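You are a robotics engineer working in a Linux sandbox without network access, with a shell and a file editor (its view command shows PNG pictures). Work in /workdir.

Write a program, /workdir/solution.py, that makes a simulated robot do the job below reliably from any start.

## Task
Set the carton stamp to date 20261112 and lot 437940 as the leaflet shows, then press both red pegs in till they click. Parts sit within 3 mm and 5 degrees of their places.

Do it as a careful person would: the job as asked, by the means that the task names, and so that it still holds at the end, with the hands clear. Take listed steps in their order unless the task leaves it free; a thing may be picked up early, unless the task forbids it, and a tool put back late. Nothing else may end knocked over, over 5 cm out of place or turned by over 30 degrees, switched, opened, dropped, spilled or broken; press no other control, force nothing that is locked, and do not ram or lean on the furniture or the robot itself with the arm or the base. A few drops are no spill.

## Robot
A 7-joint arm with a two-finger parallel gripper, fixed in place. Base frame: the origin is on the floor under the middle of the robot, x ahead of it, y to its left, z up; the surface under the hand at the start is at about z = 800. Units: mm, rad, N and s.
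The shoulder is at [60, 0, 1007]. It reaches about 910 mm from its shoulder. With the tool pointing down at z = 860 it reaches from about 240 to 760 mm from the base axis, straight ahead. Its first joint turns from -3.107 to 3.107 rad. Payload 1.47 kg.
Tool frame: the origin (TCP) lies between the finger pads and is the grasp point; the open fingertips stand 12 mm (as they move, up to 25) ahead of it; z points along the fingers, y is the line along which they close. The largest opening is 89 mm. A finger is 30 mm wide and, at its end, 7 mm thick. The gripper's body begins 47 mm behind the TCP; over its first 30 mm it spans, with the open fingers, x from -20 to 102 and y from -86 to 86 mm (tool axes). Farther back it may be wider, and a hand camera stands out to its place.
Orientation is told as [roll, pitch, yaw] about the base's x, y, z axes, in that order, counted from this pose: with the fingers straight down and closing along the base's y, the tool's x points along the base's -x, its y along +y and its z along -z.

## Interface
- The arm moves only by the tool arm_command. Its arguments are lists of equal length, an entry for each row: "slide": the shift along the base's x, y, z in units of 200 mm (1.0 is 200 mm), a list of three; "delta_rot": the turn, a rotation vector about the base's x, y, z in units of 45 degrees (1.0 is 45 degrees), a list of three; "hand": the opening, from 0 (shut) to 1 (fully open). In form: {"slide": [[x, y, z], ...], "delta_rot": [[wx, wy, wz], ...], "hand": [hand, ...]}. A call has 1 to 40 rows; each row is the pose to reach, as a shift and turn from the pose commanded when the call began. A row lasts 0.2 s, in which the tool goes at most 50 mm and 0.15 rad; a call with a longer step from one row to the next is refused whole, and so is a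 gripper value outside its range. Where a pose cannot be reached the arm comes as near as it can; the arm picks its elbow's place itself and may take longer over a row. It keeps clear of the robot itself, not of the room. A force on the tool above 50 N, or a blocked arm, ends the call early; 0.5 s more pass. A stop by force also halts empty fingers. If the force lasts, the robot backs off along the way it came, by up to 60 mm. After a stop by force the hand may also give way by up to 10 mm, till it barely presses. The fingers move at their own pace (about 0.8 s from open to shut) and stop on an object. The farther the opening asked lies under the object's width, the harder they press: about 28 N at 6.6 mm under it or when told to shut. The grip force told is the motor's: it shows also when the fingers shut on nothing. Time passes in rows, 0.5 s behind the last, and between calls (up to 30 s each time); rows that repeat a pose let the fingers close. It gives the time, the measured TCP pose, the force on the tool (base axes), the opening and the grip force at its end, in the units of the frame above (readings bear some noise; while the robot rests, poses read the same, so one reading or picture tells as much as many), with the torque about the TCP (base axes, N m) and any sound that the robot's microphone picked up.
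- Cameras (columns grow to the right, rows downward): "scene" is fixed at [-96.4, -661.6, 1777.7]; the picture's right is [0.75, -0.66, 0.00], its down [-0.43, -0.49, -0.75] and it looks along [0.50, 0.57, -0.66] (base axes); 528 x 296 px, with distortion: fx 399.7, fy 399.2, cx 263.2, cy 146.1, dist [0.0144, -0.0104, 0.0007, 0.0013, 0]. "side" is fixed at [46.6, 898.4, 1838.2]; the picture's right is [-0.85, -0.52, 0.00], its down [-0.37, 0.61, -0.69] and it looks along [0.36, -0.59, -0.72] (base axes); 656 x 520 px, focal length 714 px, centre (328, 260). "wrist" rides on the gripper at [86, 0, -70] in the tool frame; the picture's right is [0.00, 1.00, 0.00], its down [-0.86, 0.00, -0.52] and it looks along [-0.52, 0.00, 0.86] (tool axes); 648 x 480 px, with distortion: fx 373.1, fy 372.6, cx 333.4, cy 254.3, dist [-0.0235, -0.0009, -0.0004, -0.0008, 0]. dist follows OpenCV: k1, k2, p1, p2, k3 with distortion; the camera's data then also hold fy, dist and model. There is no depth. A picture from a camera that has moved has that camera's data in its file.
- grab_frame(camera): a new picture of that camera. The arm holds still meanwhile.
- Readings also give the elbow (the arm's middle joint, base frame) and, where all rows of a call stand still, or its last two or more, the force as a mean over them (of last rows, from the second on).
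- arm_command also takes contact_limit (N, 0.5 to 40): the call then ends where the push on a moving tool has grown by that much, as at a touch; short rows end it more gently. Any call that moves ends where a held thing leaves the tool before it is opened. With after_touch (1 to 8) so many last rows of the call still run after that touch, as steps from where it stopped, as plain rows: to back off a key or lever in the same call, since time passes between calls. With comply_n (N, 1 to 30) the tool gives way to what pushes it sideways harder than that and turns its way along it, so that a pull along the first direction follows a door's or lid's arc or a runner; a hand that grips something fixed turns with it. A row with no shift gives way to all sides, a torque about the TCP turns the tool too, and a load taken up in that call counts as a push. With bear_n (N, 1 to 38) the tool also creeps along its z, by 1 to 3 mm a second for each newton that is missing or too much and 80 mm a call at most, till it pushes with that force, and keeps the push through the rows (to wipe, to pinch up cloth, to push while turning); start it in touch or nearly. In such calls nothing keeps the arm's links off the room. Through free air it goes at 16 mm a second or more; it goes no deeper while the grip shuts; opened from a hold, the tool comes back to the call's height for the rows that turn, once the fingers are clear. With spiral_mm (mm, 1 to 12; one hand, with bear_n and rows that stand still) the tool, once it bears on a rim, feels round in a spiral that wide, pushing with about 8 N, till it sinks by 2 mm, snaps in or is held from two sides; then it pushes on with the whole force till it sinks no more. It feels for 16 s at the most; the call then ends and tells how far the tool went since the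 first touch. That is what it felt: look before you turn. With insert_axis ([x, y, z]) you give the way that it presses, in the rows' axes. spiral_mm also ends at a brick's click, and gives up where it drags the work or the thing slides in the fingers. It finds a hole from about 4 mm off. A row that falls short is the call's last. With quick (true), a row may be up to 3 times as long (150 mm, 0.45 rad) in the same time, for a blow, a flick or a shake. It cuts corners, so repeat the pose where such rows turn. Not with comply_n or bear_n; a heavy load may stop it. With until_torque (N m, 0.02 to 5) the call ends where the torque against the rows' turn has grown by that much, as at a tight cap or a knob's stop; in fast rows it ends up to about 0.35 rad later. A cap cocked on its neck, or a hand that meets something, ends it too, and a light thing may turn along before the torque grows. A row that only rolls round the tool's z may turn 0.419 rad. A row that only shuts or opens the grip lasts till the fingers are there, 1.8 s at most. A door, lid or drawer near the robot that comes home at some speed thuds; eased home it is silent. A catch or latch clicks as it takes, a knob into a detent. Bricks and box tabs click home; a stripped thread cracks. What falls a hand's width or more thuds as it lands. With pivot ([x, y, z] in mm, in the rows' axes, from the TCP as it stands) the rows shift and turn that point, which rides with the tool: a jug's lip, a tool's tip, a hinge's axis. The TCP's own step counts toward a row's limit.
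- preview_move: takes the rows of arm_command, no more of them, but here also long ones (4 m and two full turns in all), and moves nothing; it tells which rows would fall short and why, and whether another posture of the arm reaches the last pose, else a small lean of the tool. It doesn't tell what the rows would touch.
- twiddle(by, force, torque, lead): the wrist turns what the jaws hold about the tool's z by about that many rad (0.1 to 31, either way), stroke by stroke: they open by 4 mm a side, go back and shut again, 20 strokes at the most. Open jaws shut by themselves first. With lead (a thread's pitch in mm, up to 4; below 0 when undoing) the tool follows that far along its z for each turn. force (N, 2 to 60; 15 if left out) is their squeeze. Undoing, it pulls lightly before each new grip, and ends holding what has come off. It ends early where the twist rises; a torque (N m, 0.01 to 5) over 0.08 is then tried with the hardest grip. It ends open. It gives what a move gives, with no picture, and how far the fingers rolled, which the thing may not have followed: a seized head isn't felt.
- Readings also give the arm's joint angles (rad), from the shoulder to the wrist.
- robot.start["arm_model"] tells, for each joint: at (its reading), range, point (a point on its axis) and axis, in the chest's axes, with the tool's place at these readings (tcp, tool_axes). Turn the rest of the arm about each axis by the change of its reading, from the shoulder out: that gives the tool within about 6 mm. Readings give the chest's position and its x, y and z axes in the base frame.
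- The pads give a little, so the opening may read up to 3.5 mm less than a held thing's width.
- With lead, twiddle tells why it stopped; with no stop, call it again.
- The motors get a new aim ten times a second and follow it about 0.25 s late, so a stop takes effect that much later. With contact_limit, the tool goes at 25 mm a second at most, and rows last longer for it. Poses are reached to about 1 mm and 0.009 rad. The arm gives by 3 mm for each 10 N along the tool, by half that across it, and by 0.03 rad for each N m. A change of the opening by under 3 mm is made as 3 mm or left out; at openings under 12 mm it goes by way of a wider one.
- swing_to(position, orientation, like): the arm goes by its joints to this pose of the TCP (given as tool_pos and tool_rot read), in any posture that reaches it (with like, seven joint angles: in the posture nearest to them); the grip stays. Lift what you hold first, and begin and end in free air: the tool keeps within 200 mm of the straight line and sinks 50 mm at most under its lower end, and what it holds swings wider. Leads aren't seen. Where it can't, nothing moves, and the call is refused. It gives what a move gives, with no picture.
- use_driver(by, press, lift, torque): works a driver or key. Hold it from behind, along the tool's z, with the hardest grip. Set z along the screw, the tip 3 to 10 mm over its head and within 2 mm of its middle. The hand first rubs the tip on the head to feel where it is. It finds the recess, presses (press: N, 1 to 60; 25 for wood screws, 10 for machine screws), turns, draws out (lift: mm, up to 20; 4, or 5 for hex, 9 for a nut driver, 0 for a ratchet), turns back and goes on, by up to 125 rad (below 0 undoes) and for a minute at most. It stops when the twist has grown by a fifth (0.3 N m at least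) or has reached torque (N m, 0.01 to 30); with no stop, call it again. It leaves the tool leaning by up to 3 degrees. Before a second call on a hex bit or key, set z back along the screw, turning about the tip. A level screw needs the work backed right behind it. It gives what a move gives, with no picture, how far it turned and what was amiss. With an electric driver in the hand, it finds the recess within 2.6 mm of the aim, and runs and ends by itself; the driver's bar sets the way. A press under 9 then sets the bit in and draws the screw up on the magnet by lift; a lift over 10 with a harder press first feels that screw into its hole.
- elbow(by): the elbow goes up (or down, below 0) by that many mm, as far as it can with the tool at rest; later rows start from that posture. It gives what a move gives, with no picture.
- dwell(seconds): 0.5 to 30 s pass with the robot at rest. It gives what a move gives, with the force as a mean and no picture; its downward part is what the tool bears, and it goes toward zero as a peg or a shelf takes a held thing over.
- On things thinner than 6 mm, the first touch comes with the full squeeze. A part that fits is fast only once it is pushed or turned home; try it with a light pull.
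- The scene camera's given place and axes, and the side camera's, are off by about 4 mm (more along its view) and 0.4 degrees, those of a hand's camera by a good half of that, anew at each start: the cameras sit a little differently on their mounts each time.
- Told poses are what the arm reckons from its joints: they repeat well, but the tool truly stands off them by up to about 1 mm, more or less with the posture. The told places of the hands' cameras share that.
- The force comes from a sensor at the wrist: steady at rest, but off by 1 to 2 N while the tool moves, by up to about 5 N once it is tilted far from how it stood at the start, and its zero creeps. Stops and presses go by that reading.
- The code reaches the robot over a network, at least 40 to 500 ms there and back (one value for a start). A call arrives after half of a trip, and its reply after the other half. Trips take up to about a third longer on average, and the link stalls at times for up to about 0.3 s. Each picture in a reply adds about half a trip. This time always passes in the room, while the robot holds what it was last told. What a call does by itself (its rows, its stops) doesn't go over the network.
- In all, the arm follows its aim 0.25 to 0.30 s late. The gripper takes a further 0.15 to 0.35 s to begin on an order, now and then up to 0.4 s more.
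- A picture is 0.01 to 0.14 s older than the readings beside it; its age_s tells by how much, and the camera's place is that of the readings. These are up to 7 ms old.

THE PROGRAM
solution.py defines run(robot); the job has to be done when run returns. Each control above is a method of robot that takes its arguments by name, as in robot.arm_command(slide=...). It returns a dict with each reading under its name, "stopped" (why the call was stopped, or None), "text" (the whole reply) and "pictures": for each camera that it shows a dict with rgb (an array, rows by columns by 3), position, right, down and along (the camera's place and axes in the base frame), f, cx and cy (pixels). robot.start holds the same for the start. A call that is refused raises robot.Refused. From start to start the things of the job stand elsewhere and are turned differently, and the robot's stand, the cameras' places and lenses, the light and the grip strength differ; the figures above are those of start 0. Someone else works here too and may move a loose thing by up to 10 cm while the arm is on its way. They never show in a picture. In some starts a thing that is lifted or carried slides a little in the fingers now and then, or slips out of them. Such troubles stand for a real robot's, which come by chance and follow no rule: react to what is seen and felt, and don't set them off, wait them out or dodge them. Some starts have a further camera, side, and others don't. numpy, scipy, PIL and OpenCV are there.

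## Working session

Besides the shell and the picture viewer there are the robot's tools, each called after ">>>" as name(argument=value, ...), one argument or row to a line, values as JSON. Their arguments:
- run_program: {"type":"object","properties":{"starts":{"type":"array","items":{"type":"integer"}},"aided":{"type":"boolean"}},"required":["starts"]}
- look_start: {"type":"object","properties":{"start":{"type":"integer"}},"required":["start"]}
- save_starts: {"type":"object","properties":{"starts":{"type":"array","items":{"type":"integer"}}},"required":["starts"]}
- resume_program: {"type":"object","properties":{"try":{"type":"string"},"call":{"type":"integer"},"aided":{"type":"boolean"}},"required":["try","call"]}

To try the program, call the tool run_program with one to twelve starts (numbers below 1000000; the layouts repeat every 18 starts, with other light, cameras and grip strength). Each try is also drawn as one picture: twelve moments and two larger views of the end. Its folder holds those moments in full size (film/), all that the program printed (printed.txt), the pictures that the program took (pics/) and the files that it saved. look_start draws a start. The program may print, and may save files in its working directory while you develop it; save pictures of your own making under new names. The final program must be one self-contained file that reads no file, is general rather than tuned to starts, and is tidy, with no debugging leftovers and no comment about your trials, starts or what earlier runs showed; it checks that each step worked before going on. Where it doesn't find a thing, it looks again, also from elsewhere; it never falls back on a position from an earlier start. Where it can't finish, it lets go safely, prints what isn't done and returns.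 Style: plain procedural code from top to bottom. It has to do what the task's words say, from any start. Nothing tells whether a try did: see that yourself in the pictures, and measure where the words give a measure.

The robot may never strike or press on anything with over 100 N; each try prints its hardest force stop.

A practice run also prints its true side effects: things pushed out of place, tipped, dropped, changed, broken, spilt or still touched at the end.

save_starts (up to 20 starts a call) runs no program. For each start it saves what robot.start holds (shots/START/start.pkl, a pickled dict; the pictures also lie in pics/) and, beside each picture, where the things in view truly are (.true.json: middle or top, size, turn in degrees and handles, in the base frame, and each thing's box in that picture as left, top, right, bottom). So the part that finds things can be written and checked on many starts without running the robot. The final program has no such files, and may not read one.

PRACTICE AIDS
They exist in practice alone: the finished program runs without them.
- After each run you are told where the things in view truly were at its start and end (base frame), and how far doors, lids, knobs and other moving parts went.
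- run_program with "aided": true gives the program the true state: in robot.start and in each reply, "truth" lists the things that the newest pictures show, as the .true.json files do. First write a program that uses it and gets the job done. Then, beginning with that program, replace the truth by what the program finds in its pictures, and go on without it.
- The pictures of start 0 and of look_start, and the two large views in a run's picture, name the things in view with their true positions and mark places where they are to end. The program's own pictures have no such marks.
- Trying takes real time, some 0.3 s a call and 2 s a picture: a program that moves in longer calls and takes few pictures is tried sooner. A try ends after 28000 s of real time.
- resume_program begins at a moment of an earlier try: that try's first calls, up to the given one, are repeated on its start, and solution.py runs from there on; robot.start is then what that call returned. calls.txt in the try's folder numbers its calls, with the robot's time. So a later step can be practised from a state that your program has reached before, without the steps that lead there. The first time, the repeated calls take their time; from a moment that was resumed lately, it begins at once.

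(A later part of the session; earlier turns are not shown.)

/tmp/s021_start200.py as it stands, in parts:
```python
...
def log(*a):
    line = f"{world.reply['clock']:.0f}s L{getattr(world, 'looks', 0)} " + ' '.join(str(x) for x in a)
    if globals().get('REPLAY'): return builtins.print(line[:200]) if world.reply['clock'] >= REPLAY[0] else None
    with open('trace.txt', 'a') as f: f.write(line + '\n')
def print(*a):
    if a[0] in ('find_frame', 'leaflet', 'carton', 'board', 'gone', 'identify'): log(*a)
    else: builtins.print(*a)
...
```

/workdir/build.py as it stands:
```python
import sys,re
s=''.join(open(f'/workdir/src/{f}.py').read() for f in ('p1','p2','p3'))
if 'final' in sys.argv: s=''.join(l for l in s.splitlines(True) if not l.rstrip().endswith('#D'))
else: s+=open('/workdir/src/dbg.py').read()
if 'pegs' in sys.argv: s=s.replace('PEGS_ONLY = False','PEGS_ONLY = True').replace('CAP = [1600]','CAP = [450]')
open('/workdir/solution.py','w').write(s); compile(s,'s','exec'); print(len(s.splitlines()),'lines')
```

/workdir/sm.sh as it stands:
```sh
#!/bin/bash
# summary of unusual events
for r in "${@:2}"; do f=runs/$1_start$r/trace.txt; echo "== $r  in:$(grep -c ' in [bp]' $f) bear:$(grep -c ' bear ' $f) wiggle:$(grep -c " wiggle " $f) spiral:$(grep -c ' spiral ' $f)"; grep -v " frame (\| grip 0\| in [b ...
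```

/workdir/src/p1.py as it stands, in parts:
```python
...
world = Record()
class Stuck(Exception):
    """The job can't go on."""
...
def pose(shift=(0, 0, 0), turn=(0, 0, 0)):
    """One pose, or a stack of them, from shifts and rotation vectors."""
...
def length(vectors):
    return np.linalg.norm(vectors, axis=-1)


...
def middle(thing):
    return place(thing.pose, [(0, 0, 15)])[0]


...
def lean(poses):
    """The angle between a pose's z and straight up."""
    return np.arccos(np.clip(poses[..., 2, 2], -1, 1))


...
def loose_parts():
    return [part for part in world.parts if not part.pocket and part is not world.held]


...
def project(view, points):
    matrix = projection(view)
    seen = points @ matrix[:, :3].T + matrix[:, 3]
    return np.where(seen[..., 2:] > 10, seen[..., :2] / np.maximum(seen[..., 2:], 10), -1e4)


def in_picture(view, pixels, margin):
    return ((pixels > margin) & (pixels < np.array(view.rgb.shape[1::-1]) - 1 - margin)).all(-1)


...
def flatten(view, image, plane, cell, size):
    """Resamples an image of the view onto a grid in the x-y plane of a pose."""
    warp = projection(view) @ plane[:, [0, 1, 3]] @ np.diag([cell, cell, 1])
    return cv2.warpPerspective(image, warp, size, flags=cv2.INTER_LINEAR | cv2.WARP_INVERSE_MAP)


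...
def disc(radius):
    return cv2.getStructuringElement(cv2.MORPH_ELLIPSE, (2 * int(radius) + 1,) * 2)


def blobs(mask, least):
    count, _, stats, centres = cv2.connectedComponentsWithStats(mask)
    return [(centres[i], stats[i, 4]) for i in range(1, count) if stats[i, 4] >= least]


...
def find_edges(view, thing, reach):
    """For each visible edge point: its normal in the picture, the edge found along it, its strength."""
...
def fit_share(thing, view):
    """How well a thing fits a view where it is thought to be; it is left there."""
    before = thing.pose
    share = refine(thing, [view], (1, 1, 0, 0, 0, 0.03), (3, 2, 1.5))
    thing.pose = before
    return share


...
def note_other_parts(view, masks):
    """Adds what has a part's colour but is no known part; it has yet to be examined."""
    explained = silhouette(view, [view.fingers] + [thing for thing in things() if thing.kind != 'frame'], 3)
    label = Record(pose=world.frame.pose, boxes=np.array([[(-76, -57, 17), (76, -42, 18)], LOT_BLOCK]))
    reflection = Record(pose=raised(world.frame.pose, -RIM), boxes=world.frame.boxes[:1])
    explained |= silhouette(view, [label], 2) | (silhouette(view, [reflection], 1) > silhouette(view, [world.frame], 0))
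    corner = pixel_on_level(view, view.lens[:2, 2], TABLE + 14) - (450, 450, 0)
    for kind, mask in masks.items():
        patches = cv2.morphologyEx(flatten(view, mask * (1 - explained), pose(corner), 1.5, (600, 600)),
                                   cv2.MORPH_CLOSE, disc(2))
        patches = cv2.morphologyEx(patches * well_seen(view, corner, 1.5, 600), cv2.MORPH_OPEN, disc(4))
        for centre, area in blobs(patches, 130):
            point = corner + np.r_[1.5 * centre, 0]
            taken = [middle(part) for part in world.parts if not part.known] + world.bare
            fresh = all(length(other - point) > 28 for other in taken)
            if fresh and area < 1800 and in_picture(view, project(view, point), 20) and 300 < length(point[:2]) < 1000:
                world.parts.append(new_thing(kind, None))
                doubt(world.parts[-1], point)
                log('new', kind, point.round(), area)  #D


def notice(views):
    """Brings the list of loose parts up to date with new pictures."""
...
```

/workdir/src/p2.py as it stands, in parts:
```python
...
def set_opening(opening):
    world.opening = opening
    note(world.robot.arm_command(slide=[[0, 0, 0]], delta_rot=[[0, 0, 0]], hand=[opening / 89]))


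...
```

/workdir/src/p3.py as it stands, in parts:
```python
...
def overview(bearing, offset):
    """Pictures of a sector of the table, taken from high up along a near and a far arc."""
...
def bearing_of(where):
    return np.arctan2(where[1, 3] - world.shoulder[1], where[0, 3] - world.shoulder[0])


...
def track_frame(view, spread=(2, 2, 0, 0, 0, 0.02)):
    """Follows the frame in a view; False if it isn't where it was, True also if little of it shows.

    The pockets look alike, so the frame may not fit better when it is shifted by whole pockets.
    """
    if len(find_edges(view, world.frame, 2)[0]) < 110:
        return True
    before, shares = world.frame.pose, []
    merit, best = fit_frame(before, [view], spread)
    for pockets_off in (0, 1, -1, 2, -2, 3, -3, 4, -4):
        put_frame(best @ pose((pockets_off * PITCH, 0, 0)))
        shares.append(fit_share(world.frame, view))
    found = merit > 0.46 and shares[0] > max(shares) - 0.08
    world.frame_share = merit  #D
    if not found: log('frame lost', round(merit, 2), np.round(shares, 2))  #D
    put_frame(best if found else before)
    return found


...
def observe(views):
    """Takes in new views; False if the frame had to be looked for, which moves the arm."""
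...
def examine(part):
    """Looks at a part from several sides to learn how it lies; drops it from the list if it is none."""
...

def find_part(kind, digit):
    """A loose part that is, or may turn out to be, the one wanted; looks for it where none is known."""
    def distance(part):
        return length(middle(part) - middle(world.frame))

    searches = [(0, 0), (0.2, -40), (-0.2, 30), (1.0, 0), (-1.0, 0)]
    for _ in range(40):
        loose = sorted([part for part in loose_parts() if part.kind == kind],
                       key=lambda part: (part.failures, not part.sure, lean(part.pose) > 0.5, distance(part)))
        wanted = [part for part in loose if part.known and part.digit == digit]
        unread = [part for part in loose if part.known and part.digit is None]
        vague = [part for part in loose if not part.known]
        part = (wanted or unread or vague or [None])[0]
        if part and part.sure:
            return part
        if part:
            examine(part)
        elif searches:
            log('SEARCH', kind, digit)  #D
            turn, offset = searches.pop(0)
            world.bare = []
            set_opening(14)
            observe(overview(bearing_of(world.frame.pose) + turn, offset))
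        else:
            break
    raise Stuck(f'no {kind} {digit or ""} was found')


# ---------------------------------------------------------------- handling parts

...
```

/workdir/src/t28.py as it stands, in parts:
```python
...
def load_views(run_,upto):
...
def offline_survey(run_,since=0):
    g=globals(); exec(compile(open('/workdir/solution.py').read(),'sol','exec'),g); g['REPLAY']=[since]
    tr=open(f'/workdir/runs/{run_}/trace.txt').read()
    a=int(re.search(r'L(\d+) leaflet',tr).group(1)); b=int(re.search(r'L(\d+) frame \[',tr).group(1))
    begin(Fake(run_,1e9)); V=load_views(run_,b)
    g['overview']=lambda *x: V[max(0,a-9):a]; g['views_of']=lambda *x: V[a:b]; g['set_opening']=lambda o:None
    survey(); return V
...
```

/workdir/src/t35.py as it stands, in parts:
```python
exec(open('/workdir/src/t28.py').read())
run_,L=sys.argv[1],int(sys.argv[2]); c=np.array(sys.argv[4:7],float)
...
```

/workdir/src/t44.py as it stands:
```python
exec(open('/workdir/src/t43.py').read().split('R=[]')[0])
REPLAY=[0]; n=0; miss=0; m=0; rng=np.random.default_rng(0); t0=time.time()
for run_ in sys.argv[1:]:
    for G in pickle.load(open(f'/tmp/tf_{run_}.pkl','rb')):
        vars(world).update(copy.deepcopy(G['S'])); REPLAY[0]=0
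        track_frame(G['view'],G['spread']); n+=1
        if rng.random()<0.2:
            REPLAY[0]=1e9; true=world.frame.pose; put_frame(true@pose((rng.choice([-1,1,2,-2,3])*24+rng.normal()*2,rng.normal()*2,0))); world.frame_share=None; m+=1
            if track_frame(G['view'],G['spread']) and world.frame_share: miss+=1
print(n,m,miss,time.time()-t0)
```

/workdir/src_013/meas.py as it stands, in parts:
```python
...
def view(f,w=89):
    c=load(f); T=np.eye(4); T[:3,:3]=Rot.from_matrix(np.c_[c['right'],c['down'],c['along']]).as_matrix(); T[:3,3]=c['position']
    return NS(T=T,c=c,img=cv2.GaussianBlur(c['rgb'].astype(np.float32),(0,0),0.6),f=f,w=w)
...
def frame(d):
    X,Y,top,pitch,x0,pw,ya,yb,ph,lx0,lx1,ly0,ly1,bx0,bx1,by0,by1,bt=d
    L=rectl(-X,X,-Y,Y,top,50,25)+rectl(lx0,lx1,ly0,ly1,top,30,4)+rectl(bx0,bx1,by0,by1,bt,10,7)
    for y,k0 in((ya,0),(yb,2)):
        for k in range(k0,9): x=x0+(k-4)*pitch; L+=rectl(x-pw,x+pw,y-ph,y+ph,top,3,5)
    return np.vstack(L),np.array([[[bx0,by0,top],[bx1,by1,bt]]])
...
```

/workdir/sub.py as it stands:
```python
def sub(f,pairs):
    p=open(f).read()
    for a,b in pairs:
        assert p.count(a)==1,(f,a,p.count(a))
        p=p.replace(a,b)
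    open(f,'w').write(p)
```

```bash
cd /workdir && python3 - <<'E'
from sub import sub
sub('src/p1.py',[
('''    """Adds what has a part's colour but is no known part; it has yet to be examined."""
''','''    """Adds what has a part's colour and a sharp outline but is no known part; it has yet to be examined."""
'''),
('''    for kind, mask in masks.items():
        patches = cv2.morphologyEx(flatten(''','''    steps = cv2.morphologyEx(np.log(view.rgb.astype(np.float32) + 20), cv2.MORPH_GRADIENT, disc(2)).max(2)
    sharp = cv2.dilate(flatten(view, steps, pose(corner), 1.5, (600, 600)), disc(2)) > 0.16
    for kind, mask in masks.items():
        patches = cv2.morphologyEx(flatten('''),
('''        for centre, area in blobs(patches, 130):
''','''        rims = (patches > cv2.erode(patches, disc(1))).astype(np.float32)
        outlined = cv2.blur(rims * sharp, (41, 41)) / (cv2.blur(rims, (41, 41)) + 1e-6)
        for centre, area in blobs(patches, 130):
'''),
("log('new', kind, point.round(), area)","log('new', kind, point.round(), area, outlined[int(centre[1]), int(centre[0])].round(2))"),
])
E
python3 build.py; cat > src/t46.py <<'E'
exec(open('/workdir/src/t28.py').read())
import io,contextlib
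for run_ in sys.argv[1:]:
    f=io.StringIO()
    with contextlib.redirect_stdout(f): V=offline_survey(run_,0)
    out=[l.split('new')[1] for l in f.getvalue().split('\n') if ' new ' in l]
    builtins.print(run_[-3:],' |'.join(re.sub(r'[\s.]+814.|\.(?=\s)|lock|eg','',re.sub(r'\s+',' ',o)) for o in out),' unsure:',[(p.digit,middle(p).round().tolist(),round(p.share,2)) for p in world.parts if p.known and not p.sure])
    if run_=='022_start211':
        W=load_views(run_,150)[44:]; f=io.StringIO()
        with contextlib.redirect_stdout(f):
            for v in W:
                world.parts=[p for p in world.parts if p.known]; notice([v])
        x=[float(l.split()[-1]) for l in f.getvalue().split('\n') if ' new ' in l]; builtins.print('FLOOR',len(x),np.percentile(x,[0,25,50,75,90,95,99,100]).round(2))
E
(python3 src/t46.py 022_start{211,191,202,206,207,208} 021_start{190,193} > /tmp/a.txt 2>&1 &  python3 src/t46.py 022_start{209,210,212,215} 021_start{192,194,195,196,197,200} > /tmp/b.txt 2>&1; wait; cat /tmp/a.txt /tmp/b.txt | cut -c1-330 | tail -24)
```

```text
1762 lines
211  p [608 431] 518 1.0 | p [548 553] 534 1.0 | b [ 654 -308] 1299 0.1  unsure: [('7', [442.0, 433.0, 815.0], np.float64(0.48))]
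FLOOR 105 [0.   0.01 0.23 0.45 0.89 1.   1.   1.  ]
191  b [ 311 -416] 1645 0.6 | p [374 29] 364 1.0 | b [670 230] 424 1.0 | b [176 268] 861 0.59 | p [437 226] 411 1.0 | b [ 905 -403] 629 0.66  unsure: []
202  p [702 27] 493 1.0 | p [ 485 -308] 347 1.0  unsure: []
206  p [756 106] 520 1.0 | p [412 152] 370 1.0 | b [161 283] 1269 0.45 | b [501 394] 401 1.0 | b [ 917 -348] 583 0.57  unsure: []
207  b [490 485] 467 1.0 | p [523 213] 444 1.0 | p [436 215] 393 1.0  unsure: []
208  b [ 230 -234] 488 0.5 | p [ 808 -166] 567 1.0 | p [770 -77] 495 1.0  unsure: []
190  b [ 225 -236] 838 0.49 | p [ 808 -168] 557 1.0 | p [771 -78] 507 1.0  unsure: []
193  p [608 428] 526 1.0 | p [547 550] 539 1.0  unsure: [('2', [444.0, 430.0, 817.0], np.float64(0.62))]
209  p [374 28] 422 1.0 | b [670 233] 398 1.0 | p [437 226] 344 1.0 | b [ 404 -412] 350 0.31  unsure: []
210  b [ 282 -213] 882 0.5 | b [276 172] 817 0.47 | p [536 95] 390 1.0 | p [586 217] 204 0.89 | b [224 261] 1206 0.34 | b [639 400] 497 1.0  unsure: []
212  p [ 480 -206] 394 1.0 | p [408 -26] 436 1.0 | b [574 139] 370 1.0 | b [633 140] 417 1.0  unsure: []
215  p [ 99 476] 368 1.0 | p [142 546] 430 1.0  unsure: []
192  b [ 282 -192] 1580 0.5 | b [280 173] 593 0.5 | p [536 95] 398 1.0 | b [224 263] 1359 0.34 | b [640 400] 489 1.0 | p [579 223] 474 1.0  unsure: []
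194  b [ 184 -279] 266 0.47 | p [ 482 -205] 391 1.0 | p [409 -23] 350 1.0 | b [576 137] 324 0.98 | b [634 141] 429 1.0  unsure: []
195  p [693 -89] 488 1.0 | p [421 -13] 373 1.0 | b [179 255] 422 0.57 | b [945 155] 233 0.36  unsure: []
196  p [ 524 -190] 292 0.98 | p [472 -57] 383 1.0  unsure: []
197  b [ 525 -132] 1735 0.31 | p [100 475] 368 1.0 | p [142 546] 421 1.0 | b [ 813 -116] 142 0.0  unsure: []
200  p [700 -20] 466 1.0 | b [ 467 -465] 1362 0.47  unsure: []
```

```bash
cd /workdir && python3 - <<'E'
from sub import sub
s=open('src/p3.py').read()
a=s.index('def find_part(kind, digit):'); b=s.index('# ---------------------------------------------------------------- handling parts')
s=s[:a]+'''def likely_part(kind, digit):
    """A loose part that is, or may turn out to be, the one wanted; unsure ones are examined till there is one."""
    def rank(part):
        return part.failures, not part.sure, lean(part.pose) > 0.5, length(middle(part) - middle(world.frame))

    for _ in range(20):
        loose = sorted([part for part in loose_parts() if part.kind == kind], key=rank)
        wanted = [part for part in loose if part.known and part.digit == digit]
        unread = [part for part in loose if part.known and part.digit is None]
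        unsure = [part for part in loose if not part.sure]
        part = (wanted or unread or unsure or [None])[0]
        if part is None or part.sure:
            return part
        examine(part)
    return None


def find_part(kind, digit):
    """Finds a part, if need be by searching the table again and at last by reading all digits anew."""
    part = likely_part(kind, digit)
    for turn, offset, reread in ((0, 0, False), (0.2, -40, False), (-0.2, 30, True), (1.0, 0, False), (-1.0, 0, False)):
        if part is None:
            log('SEARCH', kind, digit)  #D
            world.bare = []
            set_opening(14)
            observe(overview(bearing_of(world.frame.pose) + turn, offset))
            for other in loose_parts():
                other.sure = other.sure and not (reread and other.kind == kind)
            part = likely_part(kind, digit)
    if part is None:
        raise Stuck(f'no {kind} {digit or ""} was found')
    return part


'''+s[b:]
open('src/p3.py','w').write(s)
sub('src/p1.py',[
('''            if fresh and area < 1800 and in_picture(view, project(view, point), 20) and 300 < length(point[:2]) < 1000:
''','''            part_like = area < 1800 and outlined[int(centre[1]), int(centre[0])] > 0.8
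            if fresh and part_like and in_picture(view, project(view, point), 20) and 300 < length(point[:2]) < 1000:
'''),
])
sub('src/p3.py',[
('''        shares.append(fit_share(world.frame, view))
    found = merit > 0.46 and shares[0] > max(shares) - 0.08
''','''        matches.append(fit_share(world.frame, view) * len(find_edges(view, world.frame, 2)[0]))
    found = merit > 0.46 and matches[0] > 0.9 * max(matches)
'''),
("before, shares = world.frame.pose, []","before, matches = world.frame.pose, []"),
("np.round(shares, 2))  #D\n    put_frame","np.round(matches))  #D\n    put_frame"),
])
E
python3 build.py; N=30 ./sm.sh 021 193; (python3 src/t44.py 021_start19{0,1,2,3,4} > /tmp/a.txt 2>&1 &  python3 src/t44.py 021_start{195,196,197,200,204} > /tmp/b.txt 2>&1; wait; cat /tmp/a.txt /tmp/b.txt | cut -c1-190 | tail -20)
```

```text
1769 lines
== 193  in:16 bear:4 wiggle:0 spiral:0
270s L44 SEARCH block 2
301s L54 take 2 0.38 True [-1. 0.8 0. ] [443. 431. 817.] lean 4 open 41
301s L54 examine block 2 [443. 431. 817.]
314s L58 identify block 2 [0.78 0.78 0.51 0.47 0.45 0.44] 16 [441.6 434.4 817.4] [0.01 0.37 0.93]
230 46 8 191.39986896514893
262 53 2 233.10494303703308
```

```bash
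cd /workdir && grep -ho "passed its limit at [0-9]* N" runs/0[12]*/trace.txt | sort | uniq -c; sed -n 160,174p runs/022_start206/trace.txt | cut -c1-120; python3 - <<'E'
import re,glob
out=[]
for f in sorted(glob.glob('/workdir/runs/02[012]*/trace.txt')):
    prev=None
    for l in open(f):
        if ' press ' in l:
            m=re.search(r'\] \[([-\d., ]+,[-\d., ]+)\] \[',l); F=[float(x) for x in m[1].split(',')]
            if 'snap' in l or 'click' in l: out.append((round(prev or 0),(re.search(r'limit at (\d+)',l) or [0,'-'])[1]))
            prev=F[2]
print(sorted(out))
E
```

```text
     12 passed its limit at 50 N
      5 passed its limit at 51 N
      1 passed its limit at 52 N
      1 passed its limit at 60 N
      1 passed its limit at 67 N
      1 passed its limit at 73 N
602s L103 gripped 0.37 [ 0.  -0.  -0.1] [ 0.3  0.  -0. ] [ 0.9 -0.3 -0.5] [-0.   0.1  0.2] 15.9
610s L104 grip 0.53 0.37 0.9 [ 0.  -0.   0.1]
610s L104 frame (30.5, 8) 0.89 [ 0.7 -0.6 -0.5]
616s L104 SHORT stopped in row 7: the force on the tool changed by as much as was asked; the commanded pose now lies on 
616s L104 in peg [ 0.3 -0.5 18.5] [ 0.5  0.8 10.9] [0.3, -1.2, 1.3] lean 0 15.9 ["stopped in row 7: the force on the too
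618s L104 bear [0.6 0.7 8.6] [-3.5, -1.6, 11.9]
619s L104 wiggle [0.4 0.5 5.7] [-3.5, -1.7, 10.6]
620s L104 press [ 0.6 -0.5  5.7] [-0.2 -0.3  1.4] [-4.9, -1.1, 15.0] [0.16, 0.32, -0.08] []
621s L104 press [ 0.5 -0.5  5.2] [-0.1 -0.4  1.5] [-5.7, -1.6, 18.8] [0.19, 0.37, -0.03] []
622s L104 press [ 0.2 -0.6  4.9] [ 0.1 -0.8  1.6] [-5.3, -0.8, 22.5] [0.21, 0.35, -0.03] []
623s L104 press [ 0.2 -0.5  4.4] [ 0.  -0.9  1.6] [-4.9, -1.5, 25.3] [0.24, 0.3, -0.03] []
624s L104 press [ 0.1 -0.8  4.1] [ 0.3 -1.   1.5] [-3.9, -1.5, 28.2] [0.29, 0.27, -0.01] []
626s L104 press [ 0.3 -0.6  0.1] [ 0.3 -0.5  1.5] [-0.5, -0.6, 0.7] [0.13, 0.2, -0.01] ['heard: snap', 'stops so far: 1,
628s L105 sits 0.86 [-0.2  0.3 -0.2] 0.7
628s L105 examine peg None [412. 152. 814.]
[(14, '-'), (15, '-'), (16, '-'), (16, '-'), (16, '-'), (16, '-'), (16, '-'), (17, '-'), (17, '-'), (17, '-'), (17, '-'), (18, '-'), (18, '-'), (18, '-'), (19, '-'), (19, '-'), (19, '50'), (20, '-'), (22, '-'), (22, '50'), (23, '-'), (23, '-'), (24, '-'), (24, '-'), (24, '50'), (24, '50'), (25, '-'), (25, '-'), (26, '-'), (27, '-'), (27, '-'), (27, '50'), (28, '-'), (28, '60'), (29, '-'), (29, '-')]
```

```bash
cd /workdir && grep -l "limit at 67\|limit at 73" runs/0[12]*/trace.txt; grep -h -B5 "limit at 67\|limit at 73" runs/0[12]*/trace.txt | cut -c1-130
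```

```text
runs/013_start16/trace.txt
runs/013_start4/trace.txt
731s L129 gripped 0.52 [0.  0.4 0. ] [-0.3  0.2 -0.2] [ 0.2  0.  -0.3] 28.0
740s L130 grip 0.38 0.52 0.5
740s L130 frame 0.63 [-1.4  2.   0.6]
742s L130 SHORT None [ 4.8 -1.  19.1] [-0.8, 0.8, 22.0] [-0.073, 0.6, -0.251, 1.475, 0.162, 1.072, 1.223]
743s L130 SHORT None [ 5.6 -1.  18.4] [0.8, 1.1, 42.8] [-0.077, 0.602, -0.248, 1.473, 0.166, 1.066, 1.21]
744s L130 SHORT stopped in row 2: the force on the tool passed its limit at 73 N (the readings are from after the stop); the comma
--
513s L84 press [ 0.4 -0.3 -0.5] 5.4 [-1.7, 1.4, 9.2] []
514s L84 press [ 1.3  0.  -1.2] 5.4 [-3.0, 0.7, 15.9] []
515s L84 press [ 1.8 -0.1 -1.4] 5.4 [-4.6, 1.6, 20.6] []
516s L84 press [ 3.3 -0.4 -2.4] 5.4 [-3.4, 2.4, 24.5] []
517s L84 press [ 3.4 -0.4 -2.5] 5.4 [-4.9, 1.9, 32.5] []
519s L84 press [ 0.3  0.1 -6.4] 5.4 [-1.8, -0.1, 2.8] ['heard: snap', 'stops so far: 1, the hardest at 67 N', 'stopped in row 2: t
```

```bash
cd /workdir
python3 -c "import ast;ast.parse(open('/workdir/solution.py').read())" && python3 src/t46.py 022_start211 022_start210 | cut -c1-250
```

```text
211  p [608 431] 518 1.0 | p [548 553] 534 1.0  unsure: [('7', [442.0, 433.0, 815.0], np.float64(0.48))]
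FLOOR 14 [0.86 0.91 0.98 1.   1.   1.   1.   1.  ]
210  p [536 95] 390 1.0 | p [586 217] 204 0.89 | b [639 400] 497 1.0  unsure: []
```

>>> run_program(
  starts=[211,216,217,218,219,221,222,223,229,232],
)

```text
start 211: the program ran to its end; ended at 686 s after 445 calls; force stops 0; side effects: none; picture: runs/023_start211/film.png
truly, at the start (base frame, mm): brass stamp frame middle [556.0, 330.0, 817.0], turned -45.0 degrees; number two type block middle [705.0, 314.0, 815.0], turned 115.0 degrees; number zero type block middle [277.0, 331.0, 815.0], turned -97.0 degrees; number two type block middle [442.0, 435.0, 818.0], turned 27.0 degrees; number six type block middle [729.0, 277.0, 815.0], turned 131.0 degrees; number one type block middle [416.0, 207.0, 815.0], turned -21.0 degrees; number one type block middle [429.0, 267.0, 815.0], turned -170.0 degrees; number one type block middle [357.0, 343.0, 815.0], turned -139.0 degrees; number two type block middle [281.0, 646.0, 815.0], turned 18.0 degrees; number four type block middle [547.0, 155.0, 815.0], turned 86.0 degrees; number three type block middle [490.0, 247.0, 815.0], turned 35.0 degrees; number seven type block middle [624.0, -17.0, 815.0], turned -48.0 degrees; number nine type block middle [358.0, 187.0, 815.0], turned -9.0 degrees; number four type block middle [888.0, 207.0, 815.0], turned 164.0 degrees; number zero type block middle [328.0, 485.0, 821.0], turned -137.0 degrees; red locking peg middle [552.0, 554.0, 810.0], turned 169.0 degrees
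truly, at the end (base frame, mm): brass stamp frame middle [557.0, 330.0, 817.0], turned -45.0 degrees; number two type block middle [544.0, 386.0, 820.0], turned -45.0 degrees; number zero type block middle [590.0, 262.0, 820.0], turned -45.0 degrees; number two type block middle [629.0, 301.0, 820.0], turned -45.0 degrees; number six type block middle [562.0, 369.0, 820.0], turned -45.0 degrees; number one type block middle [596.0, 335.0, 820.0], turned -45.0 degrees; number one type block middle [578.0, 352.0, 820.0], turned -45.0 degrees; number one type block middle [612.0, 319.0, 820.0], turned -45.0 degrees; number two type block middle [511.0, 420.0, 820.0], turned -45.0 degrees; number four type block middle [505.0, 346.0, 820.0], turned -45.0 degrees; number three type block middle [522.0, 330.0, 820.0], turned -45.0 degrees; number seven type block middle [539.0, 312.0, 820.0], turned -45.0 degrees; number nine type block middle [556.0, 296.0, 820.0], turned -45.0 degrees; number four type block middle [573.0, 278.0, 820.0], turned -45.0 degrees; number zero type block middle [527.0, 403.0, 820.0], turned -45.0 degrees; red locking peg middle [607.0, 245.0, 825.0], turned -45.0 degrees
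The stamp is set to date 20261112 and lot 437940, and both pegs have clicked.

start 216: the program ran to its end; ended at 691 s after 436 calls; force stops 0; side effects: none; picture: runs/023_start216/film.png
truly, at the start (base frame, mm): brass stamp frame middle [627.0, 40.0, 817.0], turned -90.0 degrees; number two type block middle [761.0, 261.0, 815.0], turned 150.0 degrees; number zero type block middle [570.0, 471.0, 815.0], turned -156.0 degrees; number two type block middle [719.0, 455.0, 815.0], turned 165.0 degrees; number six type block middle [487.0, -70.0, 815.0], turned -88.0 degrees; number one type block middle [761.0, 92.0, 815.0], turned 175.0 degrees; number one type block middle [490.0, 149.0, 815.0], turned -5.0 degrees; number one type block middle [719.0, 127.0, 815.0], turned 171.0 degrees; number two type block middle [390.0, 100.0, 815.0], turned 159.0 degrees; number four type block middle [427.0, -76.0, 815.0], turned 10.0 degrees; number three type block middle [426.0, 27.0, 815.0], turned -67.0 degrees; number seven type block middle [455.0, -268.0, 815.0], turned 6.0 degrees; number nine type block middle [500.0, -222.0, 815.0], turned 113.0 degrees; number four type block middle [537.0, -6.0, 815.0], turned -9.0 degrees; number zero type block middle [671.0, 408.0, 815.0], turned 165.0 degrees; red locking peg middle [470.0, 316.0, 810.0], turned -130.0 degrees
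truly, at the end (base frame, mm): brass stamp frame middle [627.0, 40.0, 817.0], turned -90.0 degrees; number two type block middle [658.0, 88.0, 820.0], turned -90.0 degrees; number zero type block middle [602.0, -32.0, 820.0], turned -90.0 degrees; number two type block middle [658.0, -32.0, 820.0], turned -90.0 degrees; number six type block middle [658.0, 64.0, 820.0], turned -90.0 degrees; number one type block middle [658.0, 16.0, 820.0], turned -90.0 degrees; number one type block middle [658.0, -8.0, 820.0], turned -90.0 degrees; number one type block middle [658.0, 40.0, 820.0], turned -90.0 degrees; number two type block middle [658.0, 136.0, 820.0], turned -90.0 degrees; number four type block middle [602.0, -7.0, 820.0], turned -90.0 degrees; number three type block middle [602.0, 64.0, 820.0], turned -91.0 degrees; number seven type block middle [602.0, 40.0, 820.0], turned -90.0 degrees; number nine type block middle [602.0, 16.0, 820.0], turned -90.0 degrees; number four type block middle [602.0, 89.0, 820.0], turned -90.0 degrees; number zero type block middle [658.0, 112.0, 820.0], turned -90.0 degrees; red locking peg middle [602.0, -56.0, 825.0], turned -91.0 degrees
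The stamp is set to date 20261112 and lot 437940, and both pegs have clicked.

start 217: the program ran to its end; ended at 748 s after 468 calls; force stops 0; side effects: none; picture: runs/023_start217/film.png
truly, at the start (base frame, mm): brass stamp frame middle [673.0, 10.0, 817.0], turned 86.0 degrees; number two type block middle [544.0, 119.0, 815.0], turned -2.0 degrees; number zero type block middle [447.0, 223.0, 815.0], turned 35.0 degrees; number two type block middle [549.0, 400.0, 815.0], turned -60.0 degrees; number six type block middle [681.0, -360.0, 815.0], turned 73.0 degrees; number one type block middle [558.0, 177.0, 815.0], turned 98.0 degrees; number one type block middle [471.0, 91.0, 815.0], turned 176.0 degrees; number one type block middle [690.0, 403.0, 815.0], turned 143.0 degrees; number two type block middle [823.0, 336.0, 815.0], turned 13.0 degrees; number four type block middle [572.0, -11.0, 815.0], turned -39.0 degrees; number three type block middle [510.0, 286.0, 815.0], turned -30.0 degrees; number seven type block middle [476.0, -145.0, 815.0], turned -21.0 degrees; number nine type block middle [570.0, 45.0, 815.0], turned 143.0 degrees; number four type block middle [497.0, 17.0, 815.0], turned 103.0 degrees; number zero type block middle [618.0, 253.0, 821.0], turned 86.0 degrees; red locking peg middle [402.0, 124.0, 810.0], turned -60.0 degrees
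truly, at the end (base frame, mm): brass stamp frame middle [673.0, 10.0, 817.0], turned 86.0 degrees; number two type block middle [636.0, -84.0, 820.0], turned 86.0 degrees; number zero type block middle [703.0, 80.0, 820.0], turned 86.0 degrees; number two type block middle [639.0, -36.0, 820.0], turned 85.0 degrees; number six type block middle [640.0, -11.0, 820.0], turned 86.0 degrees; number one type block middle [642.0, 12.0, 820.0], turned 86.0 degrees; number one type block middle [644.0, 36.0, 820.0], turned 87.0 degrees; number one type block middle [646.0, 60.0, 820.0], turned 87.0 degrees; number two type block middle [647.0, 84.0, 820.0], turned 86.0 degrees; number four type block middle [695.0, -40.0, 820.0], turned 86.0 degrees; number three type block middle [696.0, -16.0, 820.0], turned 86.0 degrees; number seven type block middle [698.0, 8.0, 820.0], turned 86.0 degrees; number nine type block middle [700.0, 33.0, 820.0], turned 86.0 degrees; number four type block middle [702.0, 56.0, 820.0], turned 87.0 degrees; number zero type block middle [638.0, -60.0, 820.0], turned 86.0 degrees; red locking peg middle [649.0, 108.0, 825.0], turned 84.0 degrees
The stamp is set to date 20261112 and lot 437940, and both pegs have clicked.

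start 218: the program ran to its end; ended at 836 s after 490 calls; force stops 0; side effects: none; picture: runs/023_start218/film.png
truly, at the start (base frame, mm): brass stamp frame middle [526.0, -59.0, 817.0], turned 3.0 degrees; number two type block middle [688.0, 133.0, 815.0], turned -147.0 degrees; number zero type block middle [597.0, 55.0, 815.0], turned -132.0 degrees; number two type block middle [352.0, 162.0, 815.0], turned 64.0 degrees; number six type block middle [495.0, -299.0, 815.0], turned 108.0 degrees; number one type block middle [729.0, 404.0, 815.0], turned -59.0 degrees; number one type block middle [594.0, 109.0, 815.0], turned -151.0 degrees; number one type block middle [686.0, 471.0, 815.0], turned 147.0 degrees; number two type block middle [576.0, 435.0, 815.0], turned -178.0 degrees; number four type block middle [644.0, -232.0, 821.0], turned -172.0 degrees; number three type block middle [522.0, 201.0, 815.0], turned 9.0 degrees; number seven type block middle [438.0, -193.0, 815.0], turned 75.0 degrees; number nine type block middle [717.0, -99.0, 815.0], turned 10.0 degrees; number four type block middle [664.0, 60.0, 815.0], turned -145.0 degrees; number zero type block middle [510.0, 89.0, 815.0], turned 158.0 degrees; red locking peg middle [414.0, 283.0, 810.0], turned 71.0 degrees
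truly, at the end (base frame, mm): brass stamp frame middle [527.0, -59.0, 817.0], turned 3.0 degrees; number two type block middle [429.0, -33.0, 820.0], turned 3.0 degrees; number zero type block middle [453.0, -32.0, 820.0], turned 3.0 degrees; number two type block middle [477.0, -30.0, 820.0], turned 3.0 degrees; number six type block middle [501.0, -29.0, 820.0], turned 3.0 degrees; number one type block middle [549.0, -27.0, 820.0], turned 3.0 degrees; number one type block middle [525.0, -28.0, 820.0], turned 3.0 degrees; number one type block middle [573.0, -25.0, 820.0], turned 1.0 degrees; number two type block middle [597.0, -24.0, 820.0], turned 3.0 degrees; number four type block middle [576.0, -81.0, 820.0], turned 2.0 degrees; number three type block middle [504.0, -85.0, 820.0], turned 3.0 degrees; number seven type block middle [528.0, -84.0, 820.0], turned 3.0 degrees; number nine type block middle [552.0, -82.0, 820.0], turned 2.0 degrees; number four type block middle [480.0, -86.0, 820.0], turned 2.0 degrees; number zero type block middle [600.0, -80.0, 820.0], turned 2.0 degrees; red locking peg middle [624.0, -79.0, 825.0], turned 4.0 degrees
The stamp is set to date 20261112 and lot 437940, and both pegs have clicked.

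start 219: the program crashed; ended at 76 s after 38 calls; force stops 0; side effects: type two a is still touched; picture: runs/023_start219/film.png
truly, at the start (base frame, mm): brass stamp frame middle [637.0, 116.0, 817.0], turned -88.0 degrees; number two type block middle [734.0, 4.0, 815.0], turned 19.0 degrees; number zero type block middle [610.0, 479.0, 815.0], turned 11.0 degrees; number two type block middle [354.0, 292.0, 815.0], turned -91.0 degrees; number six type block middle [519.0, -139.0, 815.0], turned 79.0 degrees; number one type block middle [762.0, 140.0, 815.0], turned -103.0 degrees; number one type block middle [485.0, 219.0, 815.0], turned -6.0 degrees; number one type block middle [492.0, 78.0, 815.0], turned -52.0 degrees; number two type block middle [765.0, 194.0, 815.0], turned 120.0 degrees; number four type block middle [715.0, -217.0, 821.0], turned 66.0 degrees; number three type block middle [483.0, 328.0, 815.0], turned -34.0 degrees; number seven type block middle [422.0, -175.0, 815.0], turned 85.0 degrees; number nine type block middle [590.0, -64.0, 815.0], turned -89.0 degrees; number four type block middle [524.0, -19.0, 815.0], turned 41.0 degrees; number zero type block middle [790.0, 407.0, 815.0], turned 41.0 degrees; red locking peg middle [449.0, -13.0, 810.0], turned -6.0 degrees
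truly, at the end (base frame, mm): brass stamp frame middle [637.0, 116.0, 817.0], turned -88.0 degrees; number two type block middle [666.0, 212.0, 867.0], turned -88.0 degrees; number zero type block middle [610.0, 479.0, 815.0], turned 11.0 degrees; number two type block middle [354.0, 292.0, 815.0], turned -91.0 degrees; number six type block middle [519.0, -139.0, 815.0], turned 79.0 degrees; number one type block middle [762.0, 140.0, 815.0], turned -103.0 degrees; number one type block middle [485.0, 219.0, 815.0], turned -6.0 degrees; number one type block middle [492.0, 78.0, 815.0], turned -52.0 degrees; number two type block middle [765.0, 194.0, 815.0], turned 120.0 degrees; number four type block middle [715.0, -217.0, 821.0], turned 66.0 degrees; number three type block middle [483.0, 328.0, 815.0], turned -34.0 degrees; number seven type block middle [422.0, -175.0, 815.0], turned 85.0 degrees; number nine type block middle [590.0, -64.0, 815.0], turned -89.0 degrees; number four type block middle [524.0, -19.0, 815.0], turned 41.0 degrees; number zero type block middle [790.0, 407.0, 815.0], turned 41.0 degrees; red locking peg middle [449.0, -13.0, 810.0], turned -6.0 degrees
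Traceback (most recent call last):
  File "solution.py", line 1708, in run
    done[pocket] = fill(pocket, 'block', digit, [key for key in [*digits, *locks] if key not in done])
                   ~~~~^^^^^^^^^^^^^^^^^^^^^^^^^^^^^^^^^^^^^^^^^^^^^^^^^^^^^^^^^^^^^^^^^^^^^^^^^^^^^^^
  File "solution.py", line 1644, in fill
    if pick_up(part, plan.grasp) and insert(part, pocket):
                                     ~~~~~~^^^^^^^^^^^^^^
  File "solution.py", line 1537, in insert
    log('frame', pocket, round(world.frame_share, 2), (world.frame.pose[:3, 3] - before[:3, 3]).round(1))  #D
                               ^^^^^^^^^^^^^^^^^
AttributeError: 'types.SimpleNamespace' object has no attribute 'frame_share'. Did you mean: 'frame_shift'?

start 221: the program ran to its end; ended at 651 s after 398 calls; force stops 1, the hardest at 50 N; side effects: none; picture: runs/023_start221/film.png
truly, at the start (base frame, mm): brass stamp frame middle [609.0, -88.0, 817.0], turned -96.0 degrees; number two type block middle [824.0, 277.0, 815.0], turned -169.0 degrees; number zero type block middle [737.0, 200.0, 815.0], turned 60.0 degrees; number two type block middle [491.0, 5.0, 815.0], turned 97.0 degrees; number six type block middle [578.0, -411.0, 815.0], turned -79.0 degrees; number one type block middle [719.0, -153.0, 815.0], turned -58.0 degrees; number one type block middle [458.0, 73.0, 815.0], turned -1.0 degrees; number one type block middle [638.0, 362.0, 815.0], turned 54.0 degrees; number two type block middle [585.0, 335.0, 815.0], turned 54.0 degrees; number four type block middle [782.0, -332.0, 815.0], turned -134.0 degrees; number three type block middle [396.0, -142.0, 815.0], turned 101.0 degrees; number seven type block middle [431.0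, -370.0, 815.0], turned -104.0 degrees; number nine type block middle [453.0, -444.0, 815.0], turned 145.0 degrees; number four type block middle [630.0, -435.0, 815.0], turned 117.0 degrees; number zero type block middle [600.0, 187.0, 821.0], turned 173.0 degrees; red locking peg middle [430.0, 278.0, 810.0], turned -21.0 degrees
truly, at the end (base frame, mm): brass stamp frame middle [609.0, -88.0, 817.0], turned -96.0 degrees; number two type block middle [644.0, -44.0, 820.0], turned -96.0 degrees; number zero type block middle [575.0, -157.0, 820.0], turned -95.0 degrees; number two type block middle [650.0, 4.0, 820.0], turned -96.0 degrees; number six type block middle [642.0, -68.0, 820.0], turned -96.0 degrees; number one type block middle [639.0, -92.0, 820.0], turned -96.0 degrees; number one type block middle [636.0, -115.0, 820.0], turned -97.0 degrees; number one type block middle [634.0, -139.0, 820.0], turned -96.0 degrees; number two type block middle [631.0, -163.0, 820.0], turned -96.0 degrees; number four type block middle [578.0, -133.0, 820.0], turned -97.0 degrees; number three type block middle [586.0, -62.0, 820.0], turned -97.0 degrees; number seven type block middle [584.0, -86.0, 820.0], turned -97.0 degrees; number nine type block middle [581.0, -109.0, 820.0], turned -96.0 degrees; number four type block middle [589.0, -37.0, 820.0], turned -96.0 degrees; number zero type block middle [647.0, -20.0, 820.0], turned -97.0 degrees; red locking peg middle [573.0, -181.0, 825.0], turned -98.0 degrees
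The stamp is set to date 20261112 and lot 437940, and both pegs have clicked.

start 222: the program crashed; ended at 77 s after 41 calls; force stops 0; side effects: type two a is still touched; picture: runs/023_start222/film.png
truly, at the start (base frame, mm): brass stamp frame middle [623.0, 251.0, 817.0], turned -41.0 degrees; number two type block middle [727.0, 295.0, 815.0], turned -145.0 degrees; number zero type block middle [449.0, 180.0, 815.0], turned 164.0 degrees; number two type block middle [508.0, 360.0, 815.0], turned -126.0 degrees; number six type block middle [559.0, 12.0, 815.0], turned -147.0 degrees; number one type block middle [328.0, 503.0, 815.0], turned -26.0 degrees; number one type block middle [387.0, 555.0, 815.0], turned -139.0 degrees; number one type block middle [438.0, 596.0, 815.0], turned 139.0 degrees; number two type block middle [373.0, 204.0, 815.0], turned 17.0 degrees; number four type block middle [613.0, 451.0, 815.0], turned -65.0 degrees; number three type block middle [419.0, 248.0, 815.0], turned -64.0 degrees; number seven type block middle [551.0, 81.0, 815.0], turned 32.0 degrees; number nine type block middle [570.0, 163.0, 815.0], turned 90.0 degrees; number four type block middle [675.0, -69.0, 815.0], turned 88.0 degrees; number zero type block middle [643.0, 408.0, 815.0], turned 36.0 degrees; red locking peg middle [577.0, 546.0, 810.0], turned -39.0 degrees
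truly, at the end (base frame, mm): brass stamp frame middle [623.0, 251.0, 817.0], turned -41.0 degrees; number two type block middle [571.0, 339.0, 867.0], turned -41.0 degrees; number zero type block middle [449.0, 180.0, 815.0], turned 164.0 degrees; number two type block middle [508.0, 360.0, 815.0], turned -126.0 degrees; number six type block middle [559.0, 12.0, 815.0], turned -147.0 degrees; number one type block middle [328.0, 503.0, 815.0], turned -26.0 degrees; number one type block middle [387.0, 555.0, 815.0], turned -139.0 degrees; number one type block middle [438.0, 596.0, 815.0], turned 139.0 degrees; number two type block middle [373.0, 204.0, 815.0], turned 17.0 degrees; number four type block middle [613.0, 451.0, 815.0], turned -65.0 degrees; number three type block middle [419.0, 248.0, 815.0], turned -64.0 degrees; number seven type block middle [551.0, 81.0, 815.0], turned 32.0 degrees; number nine type block middle [570.0, 163.0, 815.0], turned 90.0 degrees; number four type block middle [675.0, -69.0, 815.0], turned 88.0 degrees; number zero type block middle [643.0, 408.0, 815.0], turned 36.0 degrees; red locking peg middle [577.0, 546.0, 810.0], turned -39.0 degrees
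Traceback (most recent call last):
  File "solution.py", line 1708, in run
    done[pocket] = fill(pocket, 'block', digit, [key for key in [*digits, *locks] if key not in done])
                   ~~~~^^^^^^^^^^^^^^^^^^^^^^^^^^^^^^^^^^^^^^^^^^^^^^^^^^^^^^^^^^^^^^^^^^^^^^^^^^^^^^^
  File "solution.py", line 1644, in fill
    if pick_up(part, plan.grasp) and insert(part, pocket):
                                     ~~~~~~^^^^^^^^^^^^^^
  File "solution.py", line 1537, in insert
    log('frame', pocket, round(world.frame_share, 2), (world.frame.pose[:3, 3] - before[:3, 3]).round(1))  #D
                               ^^^^^^^^^^^^^^^^^
AttributeError: 'types.SimpleNamespace' object has no attribute 'frame_share'. Did you mean: 'frame_shift'?

start 223: the program ran to its end; ended at 748 s after 397 calls; force stops 1, the hardest at 52 N; side effects: none; picture: runs/023_start223/film.png
truly, at the start (base frame, mm): brass stamp frame middle [581.0, 11.0, 817.0], turned -88.0 degrees; number two type block middle [474.0, -25.0, 815.0], turned 93.0 degrees; number zero type block middle [419.0, 236.0, 815.0], turned -105.0 degrees; number two type block middle [510.0, 173.0, 815.0], turned -162.0 degrees; number six type block middle [827.0, -224.0, 815.0], turned -139.0 degrees; number one type block middle [475.0, 418.0, 815.0], turned 102.0 degrees; number one type block middle [436.0, 161.0, 815.0], turned 36.0 degrees; number one type block middle [740.0, 435.0, 815.0], turned 43.0 degrees; number two type block middle [446.0, 81.0, 815.0], turned 45.0 degrees; number four type block middle [613.0, -369.0, 815.0], turned -21.0 degrees; number three type block middle [479.0, 288.0, 815.0], turned 89.0 degrees; number seven type block middle [678.0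, -103.0, 815.0], turned -167.0 degrees; number nine type block middle [423.0, -77.0, 815.0], turned 114.0 degrees; number four type block middle [735.0, 13.0, 815.0], turned 18.0 degrees; number zero type block middle [382.0, 123.0, 815.0], turned -134.0 degrees; red locking peg middle [739.0, -51.0, 810.0], turned -73.0 degrees
truly, at the end (base frame, mm): brass stamp frame middle [580.0, 11.0, 817.0], turned -88.0 degrees; number two type block middle [608.0, 108.0, 820.0], turned -88.0 degrees; number zero type block middle [558.0, -62.0, 820.0], turned -88.0 degrees; number two type block middle [614.0, -60.0, 820.0], turned -88.0 degrees; number six type block middle [610.0, 36.0, 820.0], turned -88.0 degrees; number one type block middle [612.0, -12.0, 820.0], turned -88.0 degrees; number one type block middle [611.0, 12.0, 820.0], turned -88.0 degrees; number one type block middle [613.0, -36.0, 820.0], turned -88.0 degrees; number two type block middle [610.0, 60.0, 820.0], turned -88.0 degrees; number four type block middle [557.0, -38.0, 820.0], turned -88.0 degrees; number three type block middle [554.0, 34.0, 820.0], turned -88.0 degrees; number seven type block middle [555.0, 10.0, 820.0], turned -88.0 degrees; number nine type block middle [556.0, -14.0, 820.0], turned -88.0 degrees; number four type block middle [554.0, 58.0, 820.0], turned -88.0 degrees; number zero type block middle [608.0, 84.0, 820.0], turned -88.0 degrees; red locking peg middle [615.0, -84.0, 825.0], turned -88.0 degrees
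The stamp is set to date 20261112 and lot 437940, and both pegs have clicked.

start 229: the program ran to its end; ended at 902 s after 483 calls; force stops 0; side effects: none; picture: runs/023_start229/film.png
truly, at the start (base frame, mm): brass stamp frame middle [556.0, 330.0, 817.0], turned -45.0 degrees; number two type block middle [705.0, 314.0, 815.0], turned 115.0 degrees; number zero type block middle [277.0, 331.0, 815.0], turned -97.0 degrees; number two type block middle [442.0, 435.0, 818.0], turned 27.0 degrees; number six type block middle [729.0, 277.0, 815.0], turned 131.0 degrees; number one type block middle [416.0, 207.0, 815.0], turned -21.0 degrees; number one type block middle [429.0, 267.0, 815.0], turned -170.0 degrees; number one type block middle [357.0, 343.0, 815.0], turned -139.0 degrees; number two type block middle [281.0, 646.0, 815.0], turned 18.0 degrees; number four type block middle [547.0, 155.0, 815.0], turned 86.0 degrees; number three type block middle [490.0, 247.0, 815.0], turned 35.0 degrees; number seven type block middle [624.0, -17.0, 815.0], turned -48.0 degrees; number nine type block middle [358.0, 187.0, 815.0], turned -9.0 degrees; number four type block middle [888.0, 207.0, 815.0], turned 164.0 degrees; number zero type block middle [328.0, 485.0, 821.0], turned -137.0 degrees; red locking peg middle [552.0, 554.0, 810.0], turned 169.0 degrees
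truly, at the end (base frame, mm): brass stamp frame middle [557.0, 330.0, 817.0], turned -45.0 degrees; number two type block middle [545.0, 386.0, 820.0], turned -45.0 degrees; number zero type block middle [590.0, 262.0, 820.0], turned -45.0 degrees; number two type block middle [629.0, 301.0, 820.0], turned -45.0 degrees; number six type block middle [562.0, 369.0, 820.0], turned -45.0 degrees; number one type block middle [596.0, 335.0, 820.0], turned -45.0 degrees; number one type block middle [579.0, 352.0, 820.0], turned -45.0 degrees; number one type block middle [612.0, 318.0, 820.0], turned -45.0 degrees; number two type block middle [511.0, 420.0, 820.0], turned -45.0 degrees; number four type block middle [505.0, 346.0, 820.0], turned -45.0 degrees; number three type block middle [522.0, 329.0, 820.0], turned -45.0 degrees; number seven type block middle [539.0, 312.0, 820.0], turned -45.0 degrees; number nine type block middle [556.0, 295.0, 820.0], turned -45.0 degrees; number four type block middle [573.0, 279.0, 820.0], turned -45.0 degrees; number zero type block middle [528.0, 403.0, 820.0], turned -45.0 degrees; red locking peg middle [607.0, 245.0, 825.0], turned -45.0 degrees
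The stamp is set to date 20261112 and lot 437940, and both pegs have clicked.

start 232: the program ran to its end; ended at 747 s after 444 calls; force stops 1, the hardest at 50 N; side effects: none; picture: runs/023_start232/film.png
truly, at the start (base frame, mm): brass stamp frame middle [627.0, -60.0, 817.0], turned -90.0 degrees; number two type block middle [683.0, 238.0, 821.0], turned 111.0 degrees; number zero type block middle [728.0, -52.0, 815.0], turned 165.0 degrees; number two type block middle [451.0, 87.0, 815.0], turned -167.0 degrees; number six type block middle [460.0, 12.0, 815.0], turned -74.0 degrees; number one type block middle [575.0, 330.0, 815.0], turned 83.0 degrees; number one type block middle [745.0, 62.0, 815.0], turned -41.0 degrees; number one type block middle [518.0, 66.0, 815.0], turned 8.0 degrees; number two type block middle [539.0, -64.0, 815.0], turned -38.0 degrees; number four type block middle [651.0, -445.0, 815.0], turned 33.0 degrees; number three type block middle [779.0, 268.0, 815.0], turned -124.0 degrees; number seven type block middle [496.0, -124.0, 815.0], turned 173.0 degrees; number nine type block middle [736.0, -212.0, 815.0], turned 78.0 degrees; number four type block middle [591.0, -212.0, 815.0], turned -112.0 degrees; number zero type block middle [754.0, 180.0, 815.0], turned -83.0 degrees; red locking peg middle [530.0, -191.0, 810.0], turned -116.0 degrees
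truly, at the end (base frame, mm): brass stamp frame middle [627.0, -60.0, 817.0], turned -90.0 degrees; number two type block middle [658.0, -132.0, 820.0], turned -90.0 degrees; number zero type block middle [658.0, 12.0, 820.0], turned -90.0 degrees; number two type block middle [658.0, -12.0, 820.0], turned -90.0 degrees; number six type block middle [658.0, -36.0, 820.0], turned -90.0 degrees; number one type block middle [658.0, -108.0, 820.0], turned -90.0 degrees; number one type block middle [658.0, -84.0, 820.0], turned -90.0 degrees; number one type block middle [658.0, -60.0, 820.0], turned -90.0 degrees; number two type block middle [658.0, 36.0, 820.0], turned -90.0 degrees; number four type block middle [602.0, -108.0, 820.0], turned -90.0 degrees; number three type block middle [602.0, -36.0, 820.0], turned -89.0 degrees; number seven type block middle [602.0, -60.0, 820.0], turned -90.0 degrees; number nine type block middle [602.0, -84.0, 820.0], turned -90.0 degrees; number four type block middle [602.0, -12.0, 820.0], turned -90.0 degrees; number zero type block middle [602.0, -132.0, 820.0], turned -90.0 degrees; red locking peg middle [602.0, -156.0, 825.0], turned -90.0 degrees
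The stamp is set to date 20261112 and lot 437940, and both pegs have clicked.
```

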